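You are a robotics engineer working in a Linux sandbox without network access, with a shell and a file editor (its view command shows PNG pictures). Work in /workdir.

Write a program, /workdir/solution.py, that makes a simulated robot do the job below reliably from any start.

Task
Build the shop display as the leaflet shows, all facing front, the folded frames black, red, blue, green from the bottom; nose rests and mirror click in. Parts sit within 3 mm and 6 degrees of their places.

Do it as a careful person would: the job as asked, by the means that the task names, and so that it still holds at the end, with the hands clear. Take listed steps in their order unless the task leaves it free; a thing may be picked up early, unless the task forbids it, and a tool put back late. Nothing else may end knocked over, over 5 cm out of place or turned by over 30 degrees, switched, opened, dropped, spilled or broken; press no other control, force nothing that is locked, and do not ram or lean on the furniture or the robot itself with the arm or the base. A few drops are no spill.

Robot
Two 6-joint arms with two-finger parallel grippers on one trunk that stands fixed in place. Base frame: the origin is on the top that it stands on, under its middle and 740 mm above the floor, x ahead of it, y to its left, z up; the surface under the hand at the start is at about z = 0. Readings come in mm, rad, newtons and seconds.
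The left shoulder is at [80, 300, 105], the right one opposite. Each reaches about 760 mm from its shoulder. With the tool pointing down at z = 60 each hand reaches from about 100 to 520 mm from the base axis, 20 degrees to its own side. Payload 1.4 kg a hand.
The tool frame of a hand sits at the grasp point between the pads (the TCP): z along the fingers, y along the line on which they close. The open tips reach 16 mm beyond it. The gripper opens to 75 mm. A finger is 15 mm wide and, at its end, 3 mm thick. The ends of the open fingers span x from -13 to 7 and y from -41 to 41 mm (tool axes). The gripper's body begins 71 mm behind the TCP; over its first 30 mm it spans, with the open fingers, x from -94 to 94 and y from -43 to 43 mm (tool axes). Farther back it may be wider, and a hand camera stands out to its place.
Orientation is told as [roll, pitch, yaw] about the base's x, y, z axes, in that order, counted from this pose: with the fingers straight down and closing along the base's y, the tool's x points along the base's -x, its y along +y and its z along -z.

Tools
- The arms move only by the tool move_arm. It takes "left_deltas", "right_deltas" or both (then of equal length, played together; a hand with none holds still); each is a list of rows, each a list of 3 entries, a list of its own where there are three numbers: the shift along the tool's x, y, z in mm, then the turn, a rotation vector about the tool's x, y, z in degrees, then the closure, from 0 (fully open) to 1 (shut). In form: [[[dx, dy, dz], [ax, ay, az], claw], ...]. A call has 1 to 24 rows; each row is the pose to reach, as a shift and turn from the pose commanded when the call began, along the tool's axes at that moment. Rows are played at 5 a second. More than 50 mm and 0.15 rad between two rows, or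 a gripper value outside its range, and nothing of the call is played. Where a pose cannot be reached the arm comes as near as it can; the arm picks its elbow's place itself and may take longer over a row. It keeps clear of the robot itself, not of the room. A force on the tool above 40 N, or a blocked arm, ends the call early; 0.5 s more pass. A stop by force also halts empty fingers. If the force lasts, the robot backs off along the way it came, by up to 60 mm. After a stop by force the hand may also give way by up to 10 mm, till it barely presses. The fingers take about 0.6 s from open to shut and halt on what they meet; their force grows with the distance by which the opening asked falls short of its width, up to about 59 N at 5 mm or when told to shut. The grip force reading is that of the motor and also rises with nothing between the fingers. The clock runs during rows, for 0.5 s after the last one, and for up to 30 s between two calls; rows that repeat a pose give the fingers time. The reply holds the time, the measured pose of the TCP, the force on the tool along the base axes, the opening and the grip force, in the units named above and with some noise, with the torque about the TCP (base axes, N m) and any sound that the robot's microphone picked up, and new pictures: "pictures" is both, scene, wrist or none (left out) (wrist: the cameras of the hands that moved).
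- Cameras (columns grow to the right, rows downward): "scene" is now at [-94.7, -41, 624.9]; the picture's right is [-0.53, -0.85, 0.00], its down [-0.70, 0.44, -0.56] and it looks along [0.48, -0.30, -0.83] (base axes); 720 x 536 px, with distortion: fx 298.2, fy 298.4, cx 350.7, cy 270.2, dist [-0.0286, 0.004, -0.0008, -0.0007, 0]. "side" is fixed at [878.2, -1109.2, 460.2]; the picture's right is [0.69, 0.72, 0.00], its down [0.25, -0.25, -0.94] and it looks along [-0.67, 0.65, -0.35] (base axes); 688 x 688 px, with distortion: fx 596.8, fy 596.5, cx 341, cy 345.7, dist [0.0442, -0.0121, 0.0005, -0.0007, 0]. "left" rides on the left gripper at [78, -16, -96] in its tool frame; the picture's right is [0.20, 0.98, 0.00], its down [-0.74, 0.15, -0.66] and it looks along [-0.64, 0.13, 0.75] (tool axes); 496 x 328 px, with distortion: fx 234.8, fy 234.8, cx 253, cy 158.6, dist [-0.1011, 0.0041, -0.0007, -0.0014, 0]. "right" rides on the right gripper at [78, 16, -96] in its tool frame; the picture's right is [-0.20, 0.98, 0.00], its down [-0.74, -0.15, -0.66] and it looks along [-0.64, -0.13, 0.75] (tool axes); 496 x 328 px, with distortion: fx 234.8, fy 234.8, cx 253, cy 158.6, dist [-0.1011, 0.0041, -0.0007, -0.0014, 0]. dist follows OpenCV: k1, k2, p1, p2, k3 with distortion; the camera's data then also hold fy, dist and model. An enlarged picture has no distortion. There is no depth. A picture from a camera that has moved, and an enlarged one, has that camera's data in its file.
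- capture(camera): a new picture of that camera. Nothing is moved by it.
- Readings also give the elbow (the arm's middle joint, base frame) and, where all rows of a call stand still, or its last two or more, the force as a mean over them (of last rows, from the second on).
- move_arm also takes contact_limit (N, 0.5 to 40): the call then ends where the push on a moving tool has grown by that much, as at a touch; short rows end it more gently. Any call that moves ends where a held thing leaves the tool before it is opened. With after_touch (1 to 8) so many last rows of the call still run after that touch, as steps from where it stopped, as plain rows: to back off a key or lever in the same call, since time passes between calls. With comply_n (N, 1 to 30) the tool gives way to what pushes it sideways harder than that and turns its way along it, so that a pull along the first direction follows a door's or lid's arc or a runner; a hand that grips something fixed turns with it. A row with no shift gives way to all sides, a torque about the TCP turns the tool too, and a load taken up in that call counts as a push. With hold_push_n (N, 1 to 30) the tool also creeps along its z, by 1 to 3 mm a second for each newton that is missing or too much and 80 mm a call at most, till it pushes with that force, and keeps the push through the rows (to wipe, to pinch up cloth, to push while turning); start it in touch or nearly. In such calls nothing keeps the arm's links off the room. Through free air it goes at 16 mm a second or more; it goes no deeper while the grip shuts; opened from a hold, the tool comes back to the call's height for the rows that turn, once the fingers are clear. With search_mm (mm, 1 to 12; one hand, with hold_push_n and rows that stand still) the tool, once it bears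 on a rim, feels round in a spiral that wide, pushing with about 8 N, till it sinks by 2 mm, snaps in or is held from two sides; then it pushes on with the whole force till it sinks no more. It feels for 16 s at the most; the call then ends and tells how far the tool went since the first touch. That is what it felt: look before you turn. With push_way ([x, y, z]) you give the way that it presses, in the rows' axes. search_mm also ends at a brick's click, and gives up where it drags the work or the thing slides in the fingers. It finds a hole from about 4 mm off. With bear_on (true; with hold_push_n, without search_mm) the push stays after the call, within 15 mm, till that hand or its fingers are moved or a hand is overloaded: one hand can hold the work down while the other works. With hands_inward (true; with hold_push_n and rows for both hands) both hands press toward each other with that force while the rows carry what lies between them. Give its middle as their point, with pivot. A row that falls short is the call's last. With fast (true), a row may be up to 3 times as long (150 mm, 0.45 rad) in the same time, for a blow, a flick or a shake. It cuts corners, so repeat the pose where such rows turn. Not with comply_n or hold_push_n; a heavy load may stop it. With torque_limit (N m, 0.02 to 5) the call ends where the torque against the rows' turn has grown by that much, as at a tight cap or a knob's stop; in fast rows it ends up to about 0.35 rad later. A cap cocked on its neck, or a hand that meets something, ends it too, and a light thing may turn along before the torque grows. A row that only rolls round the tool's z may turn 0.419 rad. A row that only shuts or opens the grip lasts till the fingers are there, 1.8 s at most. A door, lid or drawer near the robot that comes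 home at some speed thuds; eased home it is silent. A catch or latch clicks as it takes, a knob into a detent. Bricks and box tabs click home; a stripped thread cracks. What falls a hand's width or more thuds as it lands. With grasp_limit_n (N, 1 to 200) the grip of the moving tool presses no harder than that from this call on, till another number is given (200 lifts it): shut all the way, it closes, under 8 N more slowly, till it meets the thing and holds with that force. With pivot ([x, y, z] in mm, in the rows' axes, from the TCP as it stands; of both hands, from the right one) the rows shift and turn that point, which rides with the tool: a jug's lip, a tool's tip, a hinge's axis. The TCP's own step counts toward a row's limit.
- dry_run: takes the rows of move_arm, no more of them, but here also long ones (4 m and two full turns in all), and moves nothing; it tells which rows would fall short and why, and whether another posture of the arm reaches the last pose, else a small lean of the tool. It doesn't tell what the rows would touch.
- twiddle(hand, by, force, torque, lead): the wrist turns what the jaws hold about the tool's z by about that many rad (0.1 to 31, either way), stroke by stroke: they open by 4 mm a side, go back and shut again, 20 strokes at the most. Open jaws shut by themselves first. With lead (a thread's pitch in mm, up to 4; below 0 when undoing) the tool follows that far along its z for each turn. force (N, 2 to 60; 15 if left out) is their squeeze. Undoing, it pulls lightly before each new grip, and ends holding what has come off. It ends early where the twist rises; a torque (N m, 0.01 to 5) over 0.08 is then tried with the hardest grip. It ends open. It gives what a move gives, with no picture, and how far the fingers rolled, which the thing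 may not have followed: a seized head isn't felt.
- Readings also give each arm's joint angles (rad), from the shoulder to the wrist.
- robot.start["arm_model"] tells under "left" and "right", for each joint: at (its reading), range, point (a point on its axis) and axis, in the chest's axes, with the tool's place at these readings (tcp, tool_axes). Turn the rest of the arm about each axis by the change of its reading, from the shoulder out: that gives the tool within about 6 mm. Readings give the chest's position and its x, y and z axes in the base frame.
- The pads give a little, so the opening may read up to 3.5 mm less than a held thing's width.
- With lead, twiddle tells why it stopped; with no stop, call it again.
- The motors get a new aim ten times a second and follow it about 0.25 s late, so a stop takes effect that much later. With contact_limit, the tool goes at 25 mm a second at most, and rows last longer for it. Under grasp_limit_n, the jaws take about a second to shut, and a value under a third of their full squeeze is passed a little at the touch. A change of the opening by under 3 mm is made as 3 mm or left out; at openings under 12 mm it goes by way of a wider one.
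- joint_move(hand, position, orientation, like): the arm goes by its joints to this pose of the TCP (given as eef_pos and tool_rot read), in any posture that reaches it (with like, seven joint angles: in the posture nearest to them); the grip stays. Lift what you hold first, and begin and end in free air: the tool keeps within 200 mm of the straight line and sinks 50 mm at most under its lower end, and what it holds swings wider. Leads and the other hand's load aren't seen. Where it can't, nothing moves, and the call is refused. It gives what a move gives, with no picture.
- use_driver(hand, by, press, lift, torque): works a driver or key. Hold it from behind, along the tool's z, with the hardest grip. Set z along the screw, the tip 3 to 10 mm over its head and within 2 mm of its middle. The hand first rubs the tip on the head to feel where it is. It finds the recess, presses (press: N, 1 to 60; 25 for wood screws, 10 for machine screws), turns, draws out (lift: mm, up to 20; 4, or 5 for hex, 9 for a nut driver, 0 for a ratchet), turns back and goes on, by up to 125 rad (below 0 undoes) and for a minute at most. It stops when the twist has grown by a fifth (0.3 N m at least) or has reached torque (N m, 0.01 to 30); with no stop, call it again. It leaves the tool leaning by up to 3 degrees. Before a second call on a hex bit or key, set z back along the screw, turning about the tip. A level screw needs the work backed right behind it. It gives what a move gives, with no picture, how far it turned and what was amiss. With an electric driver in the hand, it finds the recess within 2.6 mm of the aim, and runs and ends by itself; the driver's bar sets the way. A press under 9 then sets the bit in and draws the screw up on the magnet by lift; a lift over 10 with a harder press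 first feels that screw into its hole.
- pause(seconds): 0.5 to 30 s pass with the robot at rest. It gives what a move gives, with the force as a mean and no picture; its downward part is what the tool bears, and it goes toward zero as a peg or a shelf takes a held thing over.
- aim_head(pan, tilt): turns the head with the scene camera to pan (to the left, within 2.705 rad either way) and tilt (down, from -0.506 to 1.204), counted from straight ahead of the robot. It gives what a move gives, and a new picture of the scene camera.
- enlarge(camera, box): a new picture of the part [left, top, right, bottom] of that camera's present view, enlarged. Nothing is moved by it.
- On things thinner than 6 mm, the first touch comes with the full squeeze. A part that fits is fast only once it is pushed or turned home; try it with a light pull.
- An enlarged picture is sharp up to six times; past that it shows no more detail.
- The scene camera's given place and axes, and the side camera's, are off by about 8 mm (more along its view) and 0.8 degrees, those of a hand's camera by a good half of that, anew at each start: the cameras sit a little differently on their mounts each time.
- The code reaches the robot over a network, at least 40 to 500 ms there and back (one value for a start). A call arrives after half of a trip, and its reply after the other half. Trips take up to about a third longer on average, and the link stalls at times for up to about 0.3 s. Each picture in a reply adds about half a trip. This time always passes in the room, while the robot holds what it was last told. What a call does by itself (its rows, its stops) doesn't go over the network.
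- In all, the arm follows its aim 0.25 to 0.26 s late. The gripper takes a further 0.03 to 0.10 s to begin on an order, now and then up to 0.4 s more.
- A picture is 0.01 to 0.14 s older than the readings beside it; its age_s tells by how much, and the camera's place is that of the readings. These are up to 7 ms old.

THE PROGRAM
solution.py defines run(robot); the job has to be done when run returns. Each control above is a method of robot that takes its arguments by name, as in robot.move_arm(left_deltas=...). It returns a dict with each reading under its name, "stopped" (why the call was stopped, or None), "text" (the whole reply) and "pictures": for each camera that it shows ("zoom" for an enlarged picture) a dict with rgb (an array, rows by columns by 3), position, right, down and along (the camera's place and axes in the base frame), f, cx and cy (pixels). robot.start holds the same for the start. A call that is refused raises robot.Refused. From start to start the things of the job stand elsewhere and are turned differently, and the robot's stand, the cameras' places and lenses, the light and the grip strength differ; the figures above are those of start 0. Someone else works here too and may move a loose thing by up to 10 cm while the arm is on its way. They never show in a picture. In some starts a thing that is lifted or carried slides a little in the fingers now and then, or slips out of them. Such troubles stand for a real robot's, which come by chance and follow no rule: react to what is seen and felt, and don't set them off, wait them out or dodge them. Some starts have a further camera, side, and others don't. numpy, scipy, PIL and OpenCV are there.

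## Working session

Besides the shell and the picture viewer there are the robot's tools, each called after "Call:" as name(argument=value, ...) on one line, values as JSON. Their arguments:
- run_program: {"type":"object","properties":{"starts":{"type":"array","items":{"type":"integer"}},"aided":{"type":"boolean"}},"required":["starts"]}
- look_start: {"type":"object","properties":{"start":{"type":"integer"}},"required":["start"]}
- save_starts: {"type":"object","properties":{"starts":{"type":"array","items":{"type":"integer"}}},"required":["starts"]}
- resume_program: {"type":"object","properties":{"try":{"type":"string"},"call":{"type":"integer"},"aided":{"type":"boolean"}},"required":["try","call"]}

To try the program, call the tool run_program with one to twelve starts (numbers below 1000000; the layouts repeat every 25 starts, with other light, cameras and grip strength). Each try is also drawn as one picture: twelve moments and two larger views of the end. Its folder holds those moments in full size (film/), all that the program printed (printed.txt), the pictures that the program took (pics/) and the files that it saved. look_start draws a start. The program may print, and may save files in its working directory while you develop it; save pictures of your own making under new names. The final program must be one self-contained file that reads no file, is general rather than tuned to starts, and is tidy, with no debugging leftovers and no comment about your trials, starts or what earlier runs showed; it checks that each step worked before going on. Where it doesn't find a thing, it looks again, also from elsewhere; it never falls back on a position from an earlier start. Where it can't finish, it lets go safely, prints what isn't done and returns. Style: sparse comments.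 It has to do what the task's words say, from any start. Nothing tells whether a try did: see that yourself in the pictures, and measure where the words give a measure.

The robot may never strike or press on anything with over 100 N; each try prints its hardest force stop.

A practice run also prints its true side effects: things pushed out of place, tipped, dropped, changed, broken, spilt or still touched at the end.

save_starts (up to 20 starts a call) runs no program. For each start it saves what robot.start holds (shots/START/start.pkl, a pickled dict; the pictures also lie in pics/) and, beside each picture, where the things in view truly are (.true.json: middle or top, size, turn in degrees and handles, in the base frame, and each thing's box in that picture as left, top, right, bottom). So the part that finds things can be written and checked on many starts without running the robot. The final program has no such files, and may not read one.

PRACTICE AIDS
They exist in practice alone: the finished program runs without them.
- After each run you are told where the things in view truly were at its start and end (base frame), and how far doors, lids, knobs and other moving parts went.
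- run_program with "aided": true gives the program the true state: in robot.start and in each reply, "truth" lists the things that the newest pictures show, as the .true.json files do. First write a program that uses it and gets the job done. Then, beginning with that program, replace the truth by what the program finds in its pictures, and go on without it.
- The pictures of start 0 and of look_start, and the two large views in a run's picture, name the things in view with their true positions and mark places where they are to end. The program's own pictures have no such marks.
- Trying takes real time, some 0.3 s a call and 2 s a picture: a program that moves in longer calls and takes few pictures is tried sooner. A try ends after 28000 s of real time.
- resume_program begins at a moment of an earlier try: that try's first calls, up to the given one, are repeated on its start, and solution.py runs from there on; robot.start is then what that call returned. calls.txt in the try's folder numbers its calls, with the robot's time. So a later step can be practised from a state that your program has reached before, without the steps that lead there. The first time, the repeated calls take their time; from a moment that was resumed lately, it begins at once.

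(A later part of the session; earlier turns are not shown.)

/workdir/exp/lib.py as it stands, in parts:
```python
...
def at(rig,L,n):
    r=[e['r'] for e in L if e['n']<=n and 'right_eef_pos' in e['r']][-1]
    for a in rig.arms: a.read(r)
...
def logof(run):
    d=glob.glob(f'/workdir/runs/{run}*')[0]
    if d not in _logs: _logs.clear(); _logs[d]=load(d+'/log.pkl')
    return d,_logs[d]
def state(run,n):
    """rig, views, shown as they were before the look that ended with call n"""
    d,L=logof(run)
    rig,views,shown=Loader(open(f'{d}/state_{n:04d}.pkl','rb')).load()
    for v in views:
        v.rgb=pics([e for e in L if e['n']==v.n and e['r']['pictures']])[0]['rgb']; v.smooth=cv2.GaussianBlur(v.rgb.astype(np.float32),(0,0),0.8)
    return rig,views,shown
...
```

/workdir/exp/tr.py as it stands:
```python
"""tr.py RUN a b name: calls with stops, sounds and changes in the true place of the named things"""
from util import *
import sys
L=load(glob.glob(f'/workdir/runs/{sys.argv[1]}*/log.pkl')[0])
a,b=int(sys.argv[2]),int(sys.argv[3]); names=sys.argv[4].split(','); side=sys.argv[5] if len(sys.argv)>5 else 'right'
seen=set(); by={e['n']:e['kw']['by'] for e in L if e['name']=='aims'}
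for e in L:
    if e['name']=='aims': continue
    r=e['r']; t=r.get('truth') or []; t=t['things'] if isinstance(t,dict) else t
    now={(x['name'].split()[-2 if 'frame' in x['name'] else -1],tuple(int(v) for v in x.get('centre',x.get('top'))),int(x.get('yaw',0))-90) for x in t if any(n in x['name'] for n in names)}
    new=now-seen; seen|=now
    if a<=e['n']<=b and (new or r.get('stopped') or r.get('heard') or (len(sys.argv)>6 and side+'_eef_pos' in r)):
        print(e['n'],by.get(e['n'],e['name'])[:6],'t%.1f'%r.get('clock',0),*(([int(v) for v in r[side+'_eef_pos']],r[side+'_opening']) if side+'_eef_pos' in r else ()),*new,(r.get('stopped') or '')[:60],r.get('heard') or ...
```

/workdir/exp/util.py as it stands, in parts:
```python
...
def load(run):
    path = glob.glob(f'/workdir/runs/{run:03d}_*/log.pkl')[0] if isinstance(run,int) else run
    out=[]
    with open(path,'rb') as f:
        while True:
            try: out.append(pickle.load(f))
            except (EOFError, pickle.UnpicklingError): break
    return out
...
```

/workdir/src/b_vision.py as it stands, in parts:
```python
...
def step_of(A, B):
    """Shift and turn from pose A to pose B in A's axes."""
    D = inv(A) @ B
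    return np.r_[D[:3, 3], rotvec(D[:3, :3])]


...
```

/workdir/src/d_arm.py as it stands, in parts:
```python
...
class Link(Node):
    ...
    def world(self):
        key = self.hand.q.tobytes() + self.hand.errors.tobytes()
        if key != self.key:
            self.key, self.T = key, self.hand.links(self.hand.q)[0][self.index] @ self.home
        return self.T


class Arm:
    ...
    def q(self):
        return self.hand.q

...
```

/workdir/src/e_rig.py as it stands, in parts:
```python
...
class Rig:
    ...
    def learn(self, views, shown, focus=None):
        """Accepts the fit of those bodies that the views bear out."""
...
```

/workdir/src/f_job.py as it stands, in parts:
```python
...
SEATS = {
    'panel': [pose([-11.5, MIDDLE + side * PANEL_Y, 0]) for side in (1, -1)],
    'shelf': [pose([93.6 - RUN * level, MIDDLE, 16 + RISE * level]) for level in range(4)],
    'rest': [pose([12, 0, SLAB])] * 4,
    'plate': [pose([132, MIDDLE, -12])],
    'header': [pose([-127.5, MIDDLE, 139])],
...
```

View /workdir/tmp/m.png

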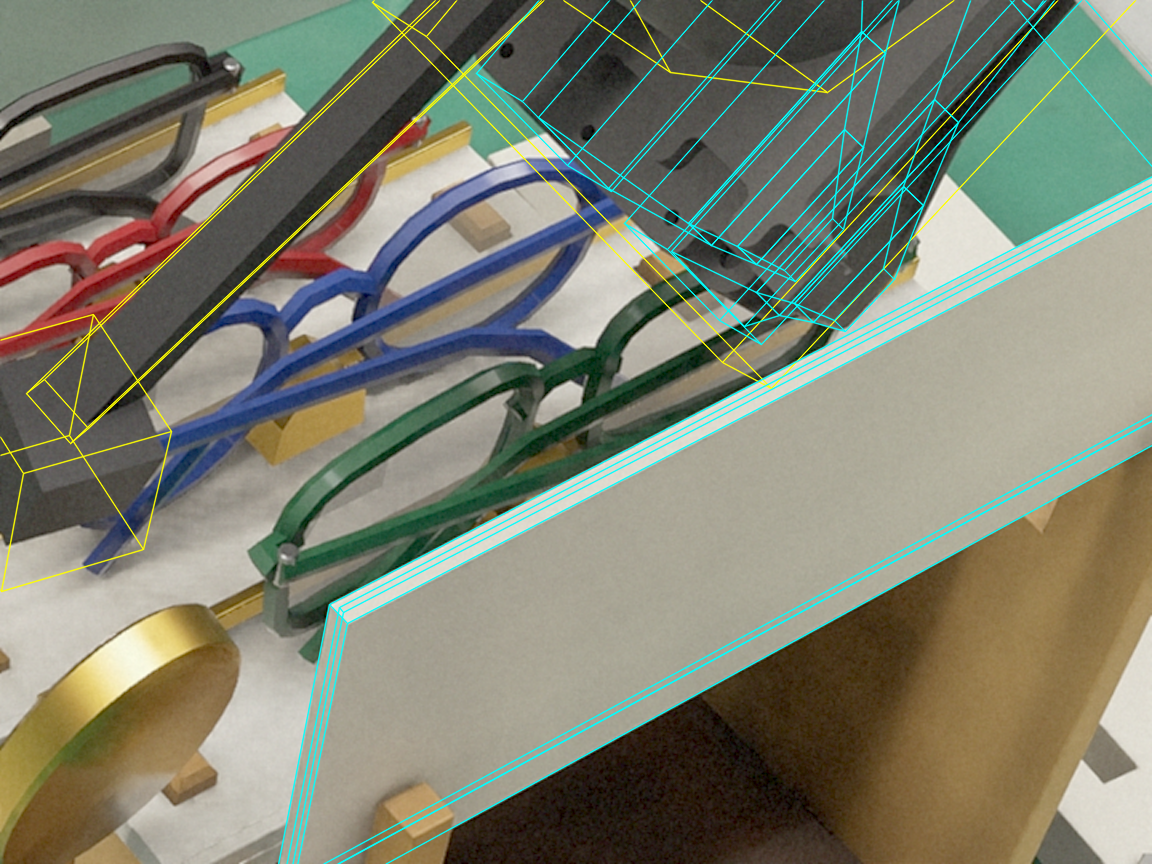

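```bash
cd /workdir/exp; python tr.py 034_start85 1125 1194 shelf,panel,board,square right | cut -c1-220; python - <<'E'
from lib import *
run='034_start85'
d,L=logof(run)
rig,views,shown=state(run,1126); rig.learn(views,shown); arm=rig.right
P=[t for t in rig.things if t.name=='plinth'][0]
for n in list(range(1131,1137))+list(range(1150,1155)):
    at(rig,L,n); print(n,[e['kw']['by'] for e in L if e['name']=='aims' and e['n']==n],step_of(P.world()@SEATS['shelf'][3]@SEATS['rest'][0],arm.load.world())*[1,1,1,57,57,57],arm.q.round(3))
E
```

```text
1127 trim t1822.8 [228, -399, 178] 10.2 ('square', (227, -357, 158), 5)  
1128 trim t1825.0 [226, -401, 177] 10.2 ('square', (226, -357, 157), 5)  
1129 trim t1827.2 [227, -400, 178] 10.2 ('square', (227, -357, 158), 4)  
1130 trim t1829.4 [227, -400, 178] 10.2 ('square', (227, -356, 157), 5)  
1132 trim t1833.7 [227, -399, 178] 10.2 ('square', (226, -357, 158), 5)  
1133 dip t1835.5 [229, -401, 174] 10.2 ('square', (228, -359, 153), 5) ('shelf', (336, -349, 72), 5) ('square', (402, -342, 64), 4)  
1134 dip t1837.3 [229, -402, 174] 10.2 ('square', (228, -359, 154), 5) ('board', (174, -364, 194), 5) ('panel', (296, -436, 95), 5) ('shelf', (279, -354, 102), 5) ('shelf', (221, -359, 132), 5)  
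1135 dip t1839.1 [230, -402, 174] 10.2 ('square', (228, -360, 154), 5) ('panel', (297, -436, 95), 5)  
1136 dip t1841.0 [227, -402, 179] 10.2 ('square', (227, -359, 158), 5) ('board', (174, -360, 194), 5)  
1137 trim t1843.2 [226, -401, 178] 10.2 ('square', (226, -358, 158), 5)  
1148 trim t1861.5 [226, -399, 178] 10.2 ('square', (226, -356, 158), 5)  
1149 trim t1863.7 [227, -398, 178] 10.2 ('square', (227, -356, 158), 5)  
1152 dip t1869.9 [229, -402, 174] 10.2 ('square', (402, -343, 64), 4) ('panel', (282, -271, 95), 5) ('shelf', (221, -360, 132), 5)  
1153 dip t1871.6 [230, -402, 174] 10.2 ('shelf', (279, -355, 102), 5) ('shelf', (336, -350, 72), 5) ('panel', (297, -437, 95), 5) ('shelf', (221, -361, 132), 5)  
1154 dip t1873.4 [228, -402, 178] 10.2 ('board', (173, -357, 194), 5) ('square', (227, -360, 157), 5)  
1155 dip t1875.2 [227, -403, 179] 10.2 ('square', (226, -360, 158), 5)  
1156 trim t1877.4 [226, -399, 179] 10.2 ('square', (225, -358, 158), 4)  
1161 trim t1883.2 [226, -399, 179] 10.2 ('square', (226, -357, 158), 4)  
1162 dip t1885.0 [229, -400, 174] 10.2 ('square', (228, -358, 154), 4) ('board', (174, -359, 194), 5)  
1163 dip t1886.8 [229, -400, 174] 10.2 ('board', (174, -358, 194), 5)  
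1164 dip t1888.5 [229, -402, 174] 10.2 ('square', (228, -360, 154), 4)  
1165 dip t1890.3 [227, -402, 179] 10.2 ('square', (227, -360, 158), 4) ('board', (173, -356, 194), 5)  
1172 trim t1903.1 [228, -400, 178] 10.2 ('square', (227, -358, 158), 4)  
1173 dip t1904.9 [230, -402, 173] 10.2 ('square', (229, -360, 154), 4)  
1174 dip t1906.7 [231, -403, 174] 10.2 ('panel', (282, -272, 95), 5) ('square', (229, -361, 154), 4)  
1175 dip t1908.5 [229, -403, 178] 10.2 ('board', (173, -354, 194), 5) ('square', (228, -361, 158), 4)  
1176 trim t1910.6 [229, -399, 175] 10.2 ('square', (228, -357, 155), 5)  
1181 trim t1919.2 [228, -399, 177] 10.2 ('square', (228, -357, 156), 4)  
1182 trim t1921.3 [228, -399, 177] 10.2 ('square', (228, -357, 157), 4)  
1186 dip t1929.7 [230, -399, 173] 10.2 ('square', (229, -357, 154), 5)  
1187 dip t1931.5 [230, -400, 174] 10.2 ('square', (229, -358, 154), 5)  
1188 grip t1932.7 [230, -400, 173] 13.2 ('square', (229, -357, 153), 5) ('board', (173, -353, 194), 5)  
1131 ['trim'] [-2.36 -0.2   5.14  0.03 -1.6  -0.26] [-0.09 -0.46  2.04  1.39  2.35  1.33]
1132 ['trim'] [-1.33  0.79  5.78 -0.02 -2.06 -0.22] [-0.08 -0.47  2.04  1.39  2.35  1.34]
1133 ['dip'] [-0.4  -0.73  0.98 -0.08 -0.01 -0.29] [-0.08 -0.43  2.04  1.4   2.36  1.34]
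1134 ['dip'] [-0.18 -1.59  0.96 -0.31  0.15 -0.3 ] [-0.08 -0.43  2.04  1.4   2.36  1.34]
1135 ['dip'] [-0.12 -1.86  0.93 -0.37  0.2  -0.32] [-0.08 -0.43  2.04  1.39  2.36  1.34]
1136 ['dip'] [-1.11 -2.    5.93 -0.7  -1.47 -0.38] [-0.08 -0.46  2.04  1.4   2.37  1.34]
1150 ['trim'] [-1.61  1.24  5.46  0.31 -1.85 -0.32] [-0.08 -0.46  2.04  1.4   2.35  1.34]
1151 ['trim'] [-1.59  0.76  5.5   0.11 -1.82 -0.32] [-0.08 -0.46  2.04  1.4   2.35  1.34]
1152 ['dip'] [-0.53 -1.74  0.97 -0.28  0.26 -0.39] [-0.08 -0.43  2.04  1.4   2.36  1.34]
1153 ['dip'] [-0.3  -2.47  0.8  -0.55  0.47 -0.32] [-0.08 -0.42  2.04  1.4   2.37  1.34]
1154 ['dip'] [-1.17 -2.25  4.91 -0.8  -0.91 -0.28] [-0.08 -0.45  2.04  1.4   2.37  1.34]
```

```bash
cd /workdir && ls && wc -l src/* && cat build.sh && cat dev.json
```

```text
build.sh
dev.json
exp
old
pics
runs
shots
solution.py
src
start0
tmp
   144 src/a_kin.py
   517 src/b_vision.py
   137 src/c_parts.py
   395 src/d_arm.py
   243 src/e_rig.py
   661 src/f_job.py
     6 src/run.txt
  2103 total
#!/bin/bash
cd /workdir
cat src/[a-z]_*.py "$@" > solution.py
python -c "import ast;ast.parse(open('/workdir/solution.py').read())"
{"stop":99}
```

```bash
cd /workdir && sed -n 1,420p src/f_job.py
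```

```text
# ---------------------------------------------------------------- how each part is held and fitted

PADS = np.array([[0, 0, 8.0]])
Grip = namedtuple('Grip', 'T thick gape')


def leaned(part, T, degrees):
    """The part's pose with its front tipped up, and its lowest corner as high as before."""
    R = ry(-degrees)
    return T @ pose([-R[0, 2] * part.shape.middle[2], 0, part.shape.low[2] - (part.shape.hull.corners @ R[2]).min()], R)


def grips(pads, yaws, tilts, thick, gape, frame=np.eye(4)):
    """The plainest first: the tool's pose in the part's frame, the width between the pads, and the opening around it."""
    found = [(2 * k + 6 * i + abs(tilt - tilts[0]) / 3, pose(pad, rz(yaw) @ ry(tilt) @ DOWN) @ pose([0, 0, -8]))
             for k, pad in enumerate(pads) for i, yaw in enumerate(yaws) for tilt in tilts]
    return [Grip(frame @ T, thick, gape) for _, T in sorted(found, key=lambda grip: grip[0])]


class Way:
    """How a kind of part is handled.

    back: how far the fingers reach over it; pull: the lift that frees it from its holder;
    entry: how far above its seat it first can touch; leans: the angles at which it goes in;
    play: how closely it is lined up; proud: how high it may stand once it is in;
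    squeeze: the force of the grip; snaps: whether it is to click in.
    """

    def __init__(self, grips, back, pull, entry, leans=(0,), play=0.55, proud=2.8, squeeze=200, snaps=False):
        self.grips, self.back, self.pull, self.entry = grips, back, pull, entry
        self.leans, self.play, self.proud, self.squeeze, self.snaps = leans, play, proud, squeeze, snaps


WAYS = {
    'panel': Way(grips([(22, 0, 32), (-5, 0, 60)], [0], [0, 8, -8], 8, 26), 42, 26, 12),
    'shelf': Way(grips([(0, y, 10.5) for y in (0, -25, 25, -48, 48, -62)], [90, -90], [0, -10, 10, -20, 20, -28], 44, 55),
                 16, 16, 10.2, (0, 3, 6)),
    'rest': Way(grips([(0, 0, 16.5)], [90, -90], [0, -10, 10, -20], 11, 22) + grips([(-1, 0, 11)], [0], [-25, -35], 20, 31),
                18, 14, 5, play=0.35, snaps=True),
    'plate': Way(grips([(0, 0, 29), (0, 25, 29)], [-90, 90], [0, -10, 10, -20, -30], 4, 16), 22, 20, 12),
    'header': Way(grips([(0, 75, 55), (0, 86, 48)], [-90], [-65, -55, -75], 4, 20), 24, 26, 22),
    'mirror': Way(grips([(0, 8, 12), (0, 2, 22)], [-90], [-55, -50, -60], 7.4, 22, MIRROR_DISC), 25, 18, 12,
                  play=0.7, proud=6, snaps=True),
    'frame': Way(grips([(-6, y, 35) for y in (-48, 48, -58, 58)], [-90], [-15, -25, -5, -35, -45], 12.5, 23), 18, 12, 7, (0, 3, 6), squeeze=10),
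}
HEADER_FROM_ABOVE = grips([(0, y, 60) for y in (-60, -45, -30, -15)], [90], [0, -10, -20], 4, 20)
ASTRIDE = Grip(pose([0, 0, 18.6], ry(-12) @ DOWN) @ pose([-5, 0, -16]), 8, 8)
GLIDE = np.array([1, 1, 0, 0, 0, 170])
OFFSETS = pixel_grid((-3, -3), (3.1, 3.1), 0.25)
HANDOVER = pose([320, -55, 90], rz(15))
SEATS = {
    'panel': [pose([-11.5, MIDDLE + side * PANEL_Y, 0]) for side in (1, -1)],
    'shelf': [pose([93.6 - RUN * level, MIDDLE, 16 + RISE * level]) for level in range(4)],
    'rest': [pose([12, 0, SLAB])] * 4,
    'plate': [pose([132, MIDDLE, -12])],
    'header': [pose([-127.5, MIDDLE, 139])],
    'mirror': [pose([-90, 100, 0])],
    'frame': [pose()] * 4,
}
CARRIERS = {'rest': 'shelf', 'frame': 'rest'}
SPOTS = {'shelf': [(x, -55, yaw) for yaw in (0, 40) for x in (235, 205, 265)],
         'frame': [(x, y, 90) for x in (215, 245) for y in range(-130, 41, 17)]}
LOOKOUTS = [(300, -680), (380, -20), (210, -690), (380, -660), (300, -320), (220, -60)]
PARKED = {'right': np.array([-1.0, 0, 1.5, 1.4, 1.57, 0]), 'left': np.array([-0.4, 0, 1.5, 1.4, 1.57, 0])}


def kind_of(part):
    return 'frame' if part.name in FRAME_COLOURS else part.name


def way_of(part):
    return WAYS[kind_of(part)]


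def kit(name):
    """New bodies for a thing, or for a holder with what it holds."""
    root = Node(name, None if name in KITS else SHAPES[name])
    return [Node(part, SHAPES[part], pose(place), root) for part, *place in KITS.get(name, [])] or [root]


def in_grip(part, shift, turn):
    """Covariance of a held part that may have shifted and turned, in the tool's axes, about the pads."""
    R, p = part.T[:3, :3], part.T[:3, 3] - [0, 0, 8]
    A = np.kron(np.eye(2), R.T)
    A[:3, 3:] = R.T @ np.cross(np.eye(3), p).T
    return A @ spread(shift, turn) @ A.T


def feet(part):
    corners = part.shape.hull.corners
    return corners[corners[:, 2] < part.shape.low[2] + 2.1]


def misfit(part, goal):
    """How far the part's feet lie from where they would be at the goal: the most sideways, and the mean height."""
    d = apply(part.world(), feet(part)) - apply(goal, feet(part))
    return np.linalg.norm(d[:, :2], axis=1).max(), d[:, 2].mean()


def astray(part, goal):
    """How far the part's middle lies from where it would be at the goal, and by how many degrees it is turned."""
    d = step_of(goal @ pose(part.shape.middle), part.world() @ pose(part.shape.middle))
    return np.linalg.norm(d[:3]), math.degrees(np.linalg.norm(d[3:]))


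# ---------------------------------------------------------------- the job

class Job:
    def __init__(self, robot):
        self.rig = Rig(robot)
        self.belief, self.things = self.rig.belief, self.rig.things
        self.right, self.left = self.rig.arms
        self.fitted, self.clicked, self.tries = {}, set(), Counter()
        self.unseen, self.missing = [], []
        self.origins, self.targets, self.spare, self.rated = {}, {}, {}, {}

    @property
    def mishaps(self):
        return Trouble, self.rig.robot.Refused, ValueError, LookupError, cv2.error

    def say(self, *words):
        pass

    @property
    def plinth(self):
        return self.loose('plinth')[0]

    def loose(self, name):
        return [thing for thing in self.things if thing.name == name and thing not in self.fitted.values()]

    def seat(self, kind, level):
        return Node('seat', None, SEATS[kind][level], self.fitted[CARRIERS[kind], level] if kind in CARRIERS else self.plinth)

    def other(self, arm):
        return self.left if arm is self.right else self.right

    def park(self, arm):
        if np.abs(arm.q - PARKED[arm.side]).max() > 0.1:
            arm.travel(PARKED[arm.side])

    # ------------------------------------------------------------ finding things

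    def hover(self, place):
        """Brings the right hand's camera over a place; tells whether there was room for that."""
        arm = self.right
        away = unit((place - arm.chain.point[0]) * [1, 1, 0])
        R = rz(math.degrees(math.atan2(away[1], away[0]))) @ ry(-10) @ DOWN
        tall_things_known = all(len(bodies) < 3 for bodies, _ in self.missing)
        self.park(self.left)
        for height in (150, 200, 250) if tall_things_known else (250,):
            q = arm.hand.joints(pose(place - 0.36 * height * away + UP * height, R))[0]
            with contextlib.suppress(Trouble):
                if arm.room(q, self.rig.obstacles(arm)) > 15:
                    arm.travel(q)
                    return True
        return False

    def vantages(self, first):
        """Views of the bench: as the arms stand, then with the right arm here and there."""
        yield self.rig.survey()
        for place in np.array([*first, *LOOKOUTS]) @ np.eye(2, 3):
            if self.hover(place):
                self.rig.call('pause', seconds=0.5)
                yield [self.rig.picture(self.right.camera, place + 130 * np.vstack([np.eye(2, 3), -np.eye(2, 3)]))] + self.rig.survey()

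    def explore(self):
        """Finds what is missing, anywhere on the bench."""
        upset = []
        for k, views in enumerate(self.vantages([place for _, place in self.missing if place])):
            for bodies, place in list(self.missing):
                as_laid_out = not place and self.rig.find(bodies, views, False)
                if as_laid_out or (place or k > 2) and self.rig.find(bodies, views, True):
                    self.say('note', 'found', k, bodies[0].name, bodies[0].world()[:3, 3], heading(bodies[0].world())) if k or place else 0
                    self.missing.remove((bodies, place))
                    self.things += bodies
                    upset += [] if as_laid_out else bodies[:1]
                    for body in bodies[1:]:
                        self.belief.reset(body, spread([0.4, 0.4, 0.3], 0.4))
            if not self.missing:
                break
        for body in upset:
            self.hover(body.world()[:3, 3])
            self.confirm(self.right, body)
        if self.missing:
            raise Trouble('could not find: ' + ', '.join(bodies[0].name for bodies, _ in self.missing))

    def seek(self, part):
        """Looks from elsewhere at a part that was not seen in its place; if it is not there, it counts as missing, maybe with its holder."""
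        group = [thing for thing in self.things if thing.line()[-1] is part.line()[-1]]
        if part.parent:
            self.hover(part.world()[:3, 3])
            if self.confirm(self.right, part):
                return
            if self.rig.look(self.right, group[0]).share(*group) > 0.4:
                group = [part]
                part.attach(None)
        self.things[:] = [thing for thing in self.things if thing not in group]
        self.missing.append((group, tuple(part.world()[:2, 3])))

    def glance(self, arm, target, yaw=0, tilt=0):
        """Looks down on things well known, which tells the arm's errors."""
        q = arm.hand.joints(pose(np.r_[target[:2], 150], rz(yaw) @ ry(tilt) @ DOWN))[0]
        if arm.room(q, self.rig.obstacles(arm)) < ROOM:
            self.park(self.other(arm))
        arm.travel(q)
        arm.settle(arm.q)
        self.rig.learn([self.rig.picture(arm.camera)], self.things)

    def confirm(self, arm, part):
        """Checks that the part is where it is thought to be, or near there."""
        held = isinstance(part.parent, Hand)
        for wide in (False, True):
            if held:
                self.belief.loosen(part, in_grip(part, [6, 0.5, 6], [1.5, 8, 1.5]) if wide else in_grip(part, [0.4, 0.1, 0.4], [0.2, 0.5, 0.2]))
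            elif wide:
                self.belief.loosen(part, spread([8, 8, 5], [4, 4, 6]) if part.parent else spread([8, 8, 0.5], [1, 1, 6]))
            if self.rig.look(arm, part).firmness(part) > 0.45:
                return True
        self.belief.reset(part, in_grip(part, [1.5, 0.3, 1.5], [0.5, 2, 0.5]) if held else spread(1, 1))
        return False

    # ------------------------------------------------------------ choosing grips

    def rate(self, arm, part, grip, T, lift, floor=0):
        """Room, up to 7, that a grip leaves with the part at T: lifted, set down, and let go. It stops at the floor."""
        obstacles = self.rig.obstacles(arm, [part] + self.right.bodies() + self.left.bodies())
        merit, q = 7, None
        for at, back, width in ((raised(T, lift), 0, grip.thick), (T, 0, grip.gape), (T, way_of(part).back, grip.gape)):
            q, miss = arm.hand.joints(backed(at @ grip.T, back), q)
            merit = min(merit, 0.5 * arm.slack(q), 20 * (q[2] - 0.5), 7.5 - miss if back else 120 * arm.chain.margin(q) + 0.5 - 10 * miss)
            if merit > floor:
                outline = arm.outline(q, width)
                merit = min(merit, distance(outline[:4], obstacles + [(part.shape, at)], 8), 4 * distance(outline[4:], obstacles, 8) + 2)
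            if merit <= floor:
                break
        return merit

    def rate_seat(self, arm, part, grip, T):
        """The like room at a seat, and the lean of the part that gives it."""
        way, key = way_of(part), (arm, len(self.things), grip.T.tobytes(), T.tobytes())
        if key not in self.rated:
            best = 0, 0
            for lean in way.leans:
                if best[0] < 7 - lean / 3:
                    best = max(best, (self.rate(arm, part, grip, leaned(part, T, lean), way.entry + 2.5, best[0]) - lean / 3, lean))
            if way.snaps and best[0]:
                best = min(best[0], 2 + arm.strength(arm.hand.joints(T @ grip.T)[0], T[:3, 3]) / 8), 0
            self.rated[key] = best
        return self.rated[key]

    def choose(self, arm, part, start, end, options=None):
        """The room and the grip with which the part is best taken at one pose and set at another."""
        way, best = way_of(part), (0.5, None)
        for grip in options or way.grips:
            floor = best[0] + 0.3
            merit = self.rate_seat(arm, part, grip, end)[0] if floor < 7 else 0
            if merit > floor:
                merit = min(merit, self.rate(arm, part, grip, start, way.pull, floor))
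            if merit > floor:
                best = merit, grip
        return best

    def spots(self, part):
        """Free places where the part may be set down for a while."""
        def free(spot):
            holder = next((thing for thing in self.things if spot.parent and thing.parent is spot.parent), None)
            others = [(thing.shape, raised(thing.world(), 20)) for thing in self.things if thing not in (part, holder)]
            return distance([(part.shape, raised(spot.world(), 20))], others, 14) > 13

        spots = [Node('spot', None, pose([x, y, 0], rz(yaw))) for x, y, yaw in SPOTS.get(kind_of(part), [])]
        return list(filter(free, spots + [spot for taken, spot in self.origins.items() if taken.name == part.name]))

    def detour(self, part, rating, floor):
        """The room, hand, grip and spot for moving the part to where the rating is better than the floor."""
        best = floor, None, None, None
        for spot in self.spots(part):
            there = rating(spot.world()) if best[0] < 5 else 0
            for arm in self.rig.arms:
                if there > best[0] + 0.3:
                    merit, grip = self.choose(arm, part, part.world(), spot.world())
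                    best = max(best, (min(merit, there), arm, grip, spot), key=lambda plan: plan[0])
        return best

    # ------------------------------------------------------------ handling

    def approach(self, arm, part, grip, distance):
        """Lines the hand up at a distance from the part, and slides it on."""
        arm.travel(arm.reached([backed(part.world() @ grip.T, distance + more) for more in (22, 12, 5)]))
        arm.settle(arm.q)
        for back, tolerance in ((distance, 2), (0, 1)):
            if not self.confirm(arm, part):
                self.unseen += [] if isinstance(part.parent, Hand) else [part]
                raise Trouble(f'the {part.name} is not where it was seen')
            goal = backed(part.world() @ grip.T, back)
            arm.slide(backed(goal, 1.5))
            arm.trim(goal, goal[:3, 2], PADS, tolerance)

    def grasp(self, arm, part, grip):
        """Closes the hand on the part."""
        if not grip:
            raise Trouble(f'no grip reaches the {part.name}')
        way = way_of(part)
        if arm.opening > grip.gape + 4:
            arm.grip(grip.gape)
        arm.width = grip.gape
        self.approach(arm, part, grip, way.back)
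        self.say('grasp', part.name, step_of(part.world() @ grip.T, arm.hand.T))
        arm.grip(0, way.squeeze)
        self.say('closed', arm.opening)
        if not max(grip.thick - 4.5, 0.4 * grip.thick) < arm.opening < grip.thick + 4:
            arm.grip(grip.gape)
            arm.slide(backed(arm.hand.T, way.back))
            raise Trouble(f'the fingers missed the {part.name}')
        off = step_of(part.world() @ grip.T, arm.hand.T) * [1, 0, 1, 0, 1, 0]
        if not isinstance(part.parent, Hand):
            self.origins[part] = Node('spot', None, part.T, part.parent)
        part.parent, part.T, arm.load, arm.hold = arm.hand, inv(moved(grip.T, off)), part, grip
        self.belief.reset(part, in_grip(part, [0.8, 0.4, 0.8], [1, 1.2, 1]))

    def pick(self, arm, part, grip):
        self.park(self.other(arm))
        self.grasp(arm, part, grip)
        arm.slide(raised(arm.hand.T, way_of(part).pull), 2.5)
        if not self.confirm(arm, part) and not arm.holds():
            raise Trouble(f'the {part.name} did not come along')
        self.say('held', step_of(inv(grip.T), part.T))

    def release(self, arm):
        """Lets go of the load and draws the fingers back."""
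        back, arm.load = way_of(arm.load).back, None
        arm.grip(arm.hold.thick)
        arm.grip(arm.hold.gape)
        arm.slide(backed(arm.hand.T, back))

    def leave(self, arm, seat):
        """Leaves the load in its seat and sees where it has come to rest."""
        part = arm.load
        part.parent, part.T = seat.parent, seat.T.copy()
        self.belief.reset(part, spread(1.5, 1.5))
        self.release(arm)
        if part not in self.clicked and not self.confirm(arm, part):
            self.unseen.append(part)
            raise Trouble(f'the {part.name} is not where it was put')
        self.say('seated', part.name, step_of(seat.T, part.T), 1.0, self.rig.heard)

    def insert(self, arm, seat):
        """Lines the load up over its seat and lowers it in; where it lands on the rim, the next try goes beside that."""
        part, way = arm.load, way_of(arm.load)
        self.targets[part] = seat
        lean = self.rate_seat(arm, part, arm.hold._replace(T=inv(part.T)), seat.world())[1]
        rim = way.entry if seat.parent and kind_of(part) != 'frame' else 0
        odds = np.exp(-(OFFSETS ** 2).sum(-1) / 2)

        def goal(height):
            return raised(leaned(part, seat.world(), lean), height)

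        def look():
            before = inv(seat.world()) @ part.world()
            if seat.parent:
                self.belief.loosen(seat.line()[-1], spread([0.2, 0.2, 0], [0, 0, 0.08]))
            if not self.confirm(arm, part):
                self.say('lost sight')
            if not arm.holds():
                raise Trouble(f'the {part.name} has slipped out of the fingers')
            group = [thing for thing in self.things if thing.line()[-1] is seat.line()[-1]]
            if group and self.rig.latest.share(*group) < 0.4:
                self.unseen.append(group[0])
                raise Trouble(f'the {group[0].name} is not where it was seen')
            return misfit(part, seat.world() @ before)[0]

        def poised(offset):
            """The tool's pose from which a dip brings the part to its seat, and the angle of a dip by one millimetre."""
            q = arm.hand.joints(pose(np.r_[offset, 0]) @ goal(max(rim - 1, 0)) @ inv(part.T), arm.q)[0]
            heights = [apply(arm.hand.links(q - np.eye(6)[1] * angle)[1] @ part.T, feet(part))[:, 2] for angle in (0, 0.01)]
            angle = 0.01 / (heights[1] - heights[0]).mean()
            return arm.hand.links(q - np.eye(6)[1] * angle * 4.5)[1], angle

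        arm.travel(arm.reached([goal(way.entry + more) @ inv(part.T) for more in (12, 8, 5)]))
        arm.settle(arm.q, 1.7)
        look()
        arm.slide(raised(poised(np.zeros(2))[0], 1))
        for attempt in range(9):
            offset = OFFSETS[np.unravel_index(cv2.blur(odds, (5, 5)).argmax(), odds.shape)] * (rim > 0)
            for tolerance in (1, 0.7, 0.7) if seat.parent else ():
                arm.trim(poised(offset)[0], -UP, apply(part.T, feet(part)), tolerance, dipping=True)
                if look() < 0.7:
                    break
            T, angle = poised(offset)
            arm.trim(T, -UP, apply(part.T, feet(part)), way.play if seat.parent else 1.5, dipping=True)
            self.say('hover', lean, offset, step_of(T, arm.hand.T), self.belief.doubt(part, seat))
            arm.dip(angle * misfit(part, goal(max(rim - 3, -1.5)))[1])
            landed = (apply(part.world(), feet(part)) - apply(goal(0), feet(part))).mean(0)
            self.say('dipped', landed - UP * rim, arm.force)
            if not rim and landed[2] < way.proud and (not seat.parent or misfit(part, goal(0))[0] < 1 + 0.25 * attempt):
                return
            if rim and landed[2] < rim - 1.2:
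                if part.name == 'header':
                    rim = 0  # it can slide along its slots, so it is lined up anew just above their floor
                    arm.slide(raised(poised(np.zeros(2))[0], 1), 1.5)
                    continue
                arm.slide(goal(-1) @ inv(part.T), 1.5)
                self.say('lowered', step_of(goal(0), part.world()), arm.force)
                if misfit(part, goal(0))[1] < way.proud:
                    return
            odds[np.abs(OFFSETS - landed[:2]).max(-1) < 0.65] *= 0.3
            if misfit(part, goal(rim))[1] < -3:
                arm.slide(raised(arm.hand.T, -misfit(part, goal(rim))[1]))
            arm.dip(-angle * 4)
        raise Trouble(f'the {part.name} does not go in')

    def press(self, arm, part):
        """Pushes the part down, each time harder, till it is heard to snap in."""
        point = part.world()[:3, 3]
        most = arm.strength(arm.q, point)
        for force in *range(14, most, 6), most, most:
            if 'snap' not in self.rig.heard:
                arm.push(force, point)
                self.say('press', force, arm.hand.T[:3, 3], arm.force, self.rig.heard)
```

```bash
cd /workdir && sed -n 420,670p src/f_job.py; cat src/run.txt
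```

```text
                self.say('press', force, arm.hand.T[:3, 3], arm.force, self.rig.heard)
        if 'snap' in self.rig.heard:
            self.clicked.add(part)

    def tamp(self, arm, part):
        """Presses a rest home with the fingertips astride its top, in a posture that can push harder than a grip."""
        self.say('note', 'tamp')
        arm.grip(ASTRIDE.gape)
        self.approach(arm, part, ASTRIDE, 8)
        self.press(arm, part)
        arm.slide(backed(arm.hand.T, 18))

    def make_room(self, arm, seat):
        """Tugs the plinth along, by the panel just set into it, if the top shelf would come too near the shoulder."""
        base, force = self.plinth.parent, 15
        home, yaw = base.T[:3, 3].copy(), heading(base.T)
        if home[0] - home[1] + 4 * yaw > 630 and home[1] - 4 * yaw < -320:
            return
        shift = np.array([max(302 - home[0], 0), min(-343 - home[1], 0), 0])
        goal, hold = pose(home + shift * min(1, 37 / max(np.linalg.norm(shift), 1)), rz(2)), inv(base.T) @ arm.hand.T
        arm.load.parent, arm.load.T = seat.parent, seat.T.copy()
        self.belief.reset(arm.load, spread(0.5, 0.5))
        for _ in range(30):
            rest, before = gap(base.T, goal) * GLIDE, arm.hand.T
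            if np.linalg.norm(rest) < 9 or force > 40:
                break
            pull = force * unit(rest) * GLIDE
            arm.tug(base.T @ hold, pull[:3], pull[5] + np.cross(base.T[:3, 3] - before[:3, 3], pull[:3])[2])
            base.T = nudge(base.T, gap(before, arm.hand.T) * [1, 1, 0, 0, 0, 0])
            self.belief.loosen(base, spread([3, 3, 0], [0, 0, 1.5]))
            self.rig.look(arm, self.plinth)
            gone = np.linalg.norm(rest - gap(base.T, goal) * GLIDE)
            self.say('haul', force, 'gone', gone, base.T[:3, 3], heading(base.T), step_of(arm.load.world() @ arm.hold.T, arm.hand.T), self.rig.heard)
            force += np.clip(0.35 * (7 - gone), -5, 2.5)

    def set_down(self, arm, spot=None):
        """Puts the load on a spot; without one, on the free spot that is reached best."""
        part, grip = arm.load, arm.hold._replace(T=inv(arm.load.T))
        spot = spot or max(self.spots(part), key=lambda spot: self.rate_seat(arm, part, grip, spot.world())[0], default=None)
        if not spot:
            raise Trouble(f'there is no place to put the {part.name}')
        self.insert(arm, spot)
        self.leave(arm, spot)

    def shift(self, part, rating, floor):
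        """Moves the part to a spot with a better rating, if there is one."""
        merit, arm, grip, spot = self.detour(part, rating, floor)
        if arm:
            self.say('relay', merit, spot.world()[:3, 3], heading(spot.world()))
            self.pick(arm, part, grip)
            self.set_down(arm, spot)

    def fetch(self, arm, parts, seat):
        """Picks the first of the parts for which there is room; if need be, one is moved to a better place first."""
        def rating(part, T):
            return self.choose(arm, part, T, seat.world())[0]

        merits = []
        while len(merits) < len(parts) and max(merits, default=0) < 5:
            merits.append(rating(parts[len(merits)], parts[len(merits)].world()))
        part = parts[int(np.argmax(merits))]
        self.say('plan', part.name, max(merits), part.world()[:3, 3])
        if max(merits) < 4 and part.name in ('shelf', 'rest'):
            self.shift(part, lambda T: rating(part, T), max(merits) + 1)
        self.pick(arm, part, self.choose(arm, part, part.world(), seat.world())[1])

    def hand_over(self, part, seat):
        """The right hand takes the header from its holder and gives it to the left one, which alone reaches its seat."""
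        if not self.right.load:
            self.pick(self.right, part, self.choose(self.right, part, part.world(), HANDOVER, HEADER_FROM_ABOVE)[1])
        self.park(self.left)
        self.right.travel(self.right.hand.joints(HANDOVER @ inv(part.T))[0])
        self.right.settle(self.right.q)
        self.grasp(self.left, part, self.choose(self.left, part, part.world(), seat.world())[1])
        self.release(self.right)

    def queue(self, kind, level):
        """The loose parts for a seat, the farthest first, but for the one that is best kept for the top seat."""
        parts = sorted(self.loose(FRAME_COLOURS[level] if kind == 'frame' else kind), key=lambda part: -part.world()[0, 3])
        if kind not in ('shelf', 'rest'):
            return parts
        if kind not in self.spare:
            top = self.seat(kind, 3).world()
            self.spare[kind] = max(parts[::-1], key=lambda part: self.choose(self.right, part, part.world(), top)[0])
        others = [part for part in parts if part is not self.spare[kind]]
        return others if others and (kind == 'shelf' or level) else sorted(parts, key=lambda part: part not in others)

    def sits(self, part, seat):
        """Whether the part is home; after every placing that was not, a little more is let pass."""
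        shift, turn = astray(part, seat.world())
        if way_of(part).snaps:
            return part in self.clicked
        return shift < 1.5 + 0.4 * self.tries[part] and turn < 3 + self.tries[part]

    # ------------------------------------------------------------ the leaflet's steps

    def expect(self, *names):
        self.missing += [(kit(name), None) for name in names]

    def calibrate(self):
        shelves = np.mean([shelf.world()[:3, 3] for shelf in self.loose('shelf')], 0)
        self.glance(self.left, self.loose('strip')[0].world()[:3, 3] + [30, 40, 0], -40)
        self.glance(self.left, shelves + [0, 60, 0], -95, -25)
        self.park(self.left)
        self.glance(self.right, shelves)
        self.glance(self.right, apply(self.plinth.world(), [-20, 0, 0]), 40)

    def install(self, kind, level):
        """Fits a part to a seat. One that is there already but does not sit well is taken out and fitted anew."""
        arm, seat = self.left if kind in ('header', 'mirror') else self.right, self.seat(kind, level)
        there = [part for part in self.things if kind_of(part) == kind and part.parent is seat.parent and astray(part, seat.world())[0] < 25]
        if not (there and self.sits(there[0], seat)):
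            if kind == 'header' and not there and not arm.load:
                self.hand_over(self.loose(kind)[0], seat)
            if not arm.load:
                self.fetch(arm, there or self.queue(kind, level), seat)
            self.park(self.other(arm))
            there, self.rig.heard = [arm.load], ''
            self.insert(arm, seat)
            if WAYS[kind].snaps:
                self.press(arm, arm.load)
            if (kind, level) == ('panel', 1):
                with contextlib.suppress(Trouble):
                    self.make_room(arm, seat)
            self.tries[arm.load] += 1
            self.leave(arm, seat)
            if kind == 'rest' and there[0] not in self.clicked:
                self.tamp(arm, there[0])
        if not self.sits(there[0], seat):
            raise Trouble(f'the {there[0].name} does not sit well')
        self.fitted[kind, level] = there[0]
        self.belief.reset(there[0], spread(0.3, 0.3))

    def stage(self, level):
        """Brings a frame that the header would put out of reach to the free bench on the other side."""
        part, seat = self.loose(FRAME_COLOURS[level])[0], self.seat('frame', level).world()

        def rating(T):
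            self.things += [Node(name, SHAPES[name], SEATS[name][0], self.plinth) for name in ('header', 'mirror')]
            merit = self.choose(self.right, part, T, seat)[0]
            del self.things[-2:]
            return merit

        merit = rating(part.world())
        self.say('later', part.name, merit)
        if merit < 6:
            self.shift(part, rating, merit + 0.7)

    def inspect(self, kind, level):
        """Looks again at a part that later work may have shifted, and fits it anew if need be."""
        part = self.fitted.get((kind, level))
        if part:
            self.hover(apply(self.plinth.world(), [20, MIDDLE, 110]))
            self.belief.loosen(part, spread(0.7, 0.7))
            seen = self.confirm(self.right, part)
            shift, turn = astray(part, self.seat(kind, level).world())
            self.say('inspected', part.name, seen, shift, turn)
            if seen and shift < 2.5 and turn < 5:
                return
            del self.fitted[kind, level]
            if not seen:
                self.unseen.append(part)
                raise Trouble(f'the {part.name} is not where it was put')
        self.install(kind, level)

    def steps(self):
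        def all_of(kind, action='install'):
            return [(action, kind, level) for level in range(len(SEATS[kind]))]

        return [('expect', 'strip', 'plinth', 'rack', *['shelf'] * 4, 'header', 'plate'), ('calibrate',),
                *all_of('panel'), *all_of('shelf'), *all_of('rest'), ('expect', *FRAME_COLOURS),
                *all_of('plate'), *[('stage', level) for level in range(4)],
                *all_of('header'), *all_of('mirror'), *all_of('frame'), *all_of('frame', 'inspect'), *all_of('header', 'inspect')]

    # ------------------------------------------------------------ when things go wrong

    def withdraw(self, arm):
        """Gets the hand clear of what it was at. A load that is gone is first sought in the seat or holder under the hand."""
        part = arm.load
        if part and (part.parent is not arm.hand or not arm.holds()):
            if part.parent is arm.hand:
                places = [self.origins[part], self.targets.get(part, self.origins[part])]
                under = min(places, key=lambda place: astray(part, place.world())[0])
                if astray(part, under.world())[0] < 90:
                    part.parent, part.T = under.parent, under.T.copy()
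                else:
                    part.parent, part.T = None, pose(part.world()[:3, 3] * [1, 1, 0])
                self.belief.reset(part, spread(1.5, 1.5))
                self.unseen.append(part)
            self.release(arm)
        if arm.room(arm.q, self.rig.obstacles(arm)) < 8:
            with contextlib.suppress(Trouble):
                arm.slide(raised(arm.hand.T, 20) if arm.load else backed(arm.hand.T, 20))

    def recover(self):
        self.rated.clear()
        self.rig.call('pause', seconds=1)
        for arm in self.right, self.left:
            self.withdraw(arm)
        for arm in self.rig.arms:
            if arm.load and kind_of(arm.load) in ('shelf', 'rest', 'frame'):
                self.set_down(arm)
        while self.unseen:
            self.seek(self.unseen[0])
            del self.unseen[0]

    def attempt(self, name, *arguments):
        """Does a step, anew after every trouble; tells whether it came off."""
        failures = 0
        while failures < 7:
            try:
                if failures:
                    self.recover()
                if self.missing:
                    self.explore()
                getattr(self, name)(*arguments)
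                return True
            except self.mishaps as trouble:
                self.say('trouble', trouble)
                print(f'trouble: {trouble}')
                failures += 4 if self.missing else 1
        return False

    def lay_down(self, arm):
        """Lowers the load onto whatever is under it, and lets go."""
        for _ in range(10):
            room = distance([arm.load.placed()], self.rig.obstacles(arm), 40)
            if room > 1:
                with contextlib.suppress(Trouble):
                    arm.slide(raised(arm.hand.T, -room))
        arm.load.attach(None)
        self.release(arm)

    def finish(self):
        """Puts down what is still held, takes the hands away and tells what is not done."""
        for arm in self.left, self.right:
            for action in self.withdraw, self.set_down, self.lay_down, self.park:
                with contextlib.suppress(*self.mishaps):
                    if arm.load or action in (self.withdraw, self.park):
                        action(arm)
        undone = [f'{kind} {level + 1}' for kind in SEATS for level in range(len(SEATS[kind])) if (kind, level) not in self.fitted]
        print('not done: ' + ', '.join(undone) if undone else 'the display is built')


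def run(robot):
    job = Job(robot)
    all(job.attempt(*step) for step in job.steps())
    job.finish()
```

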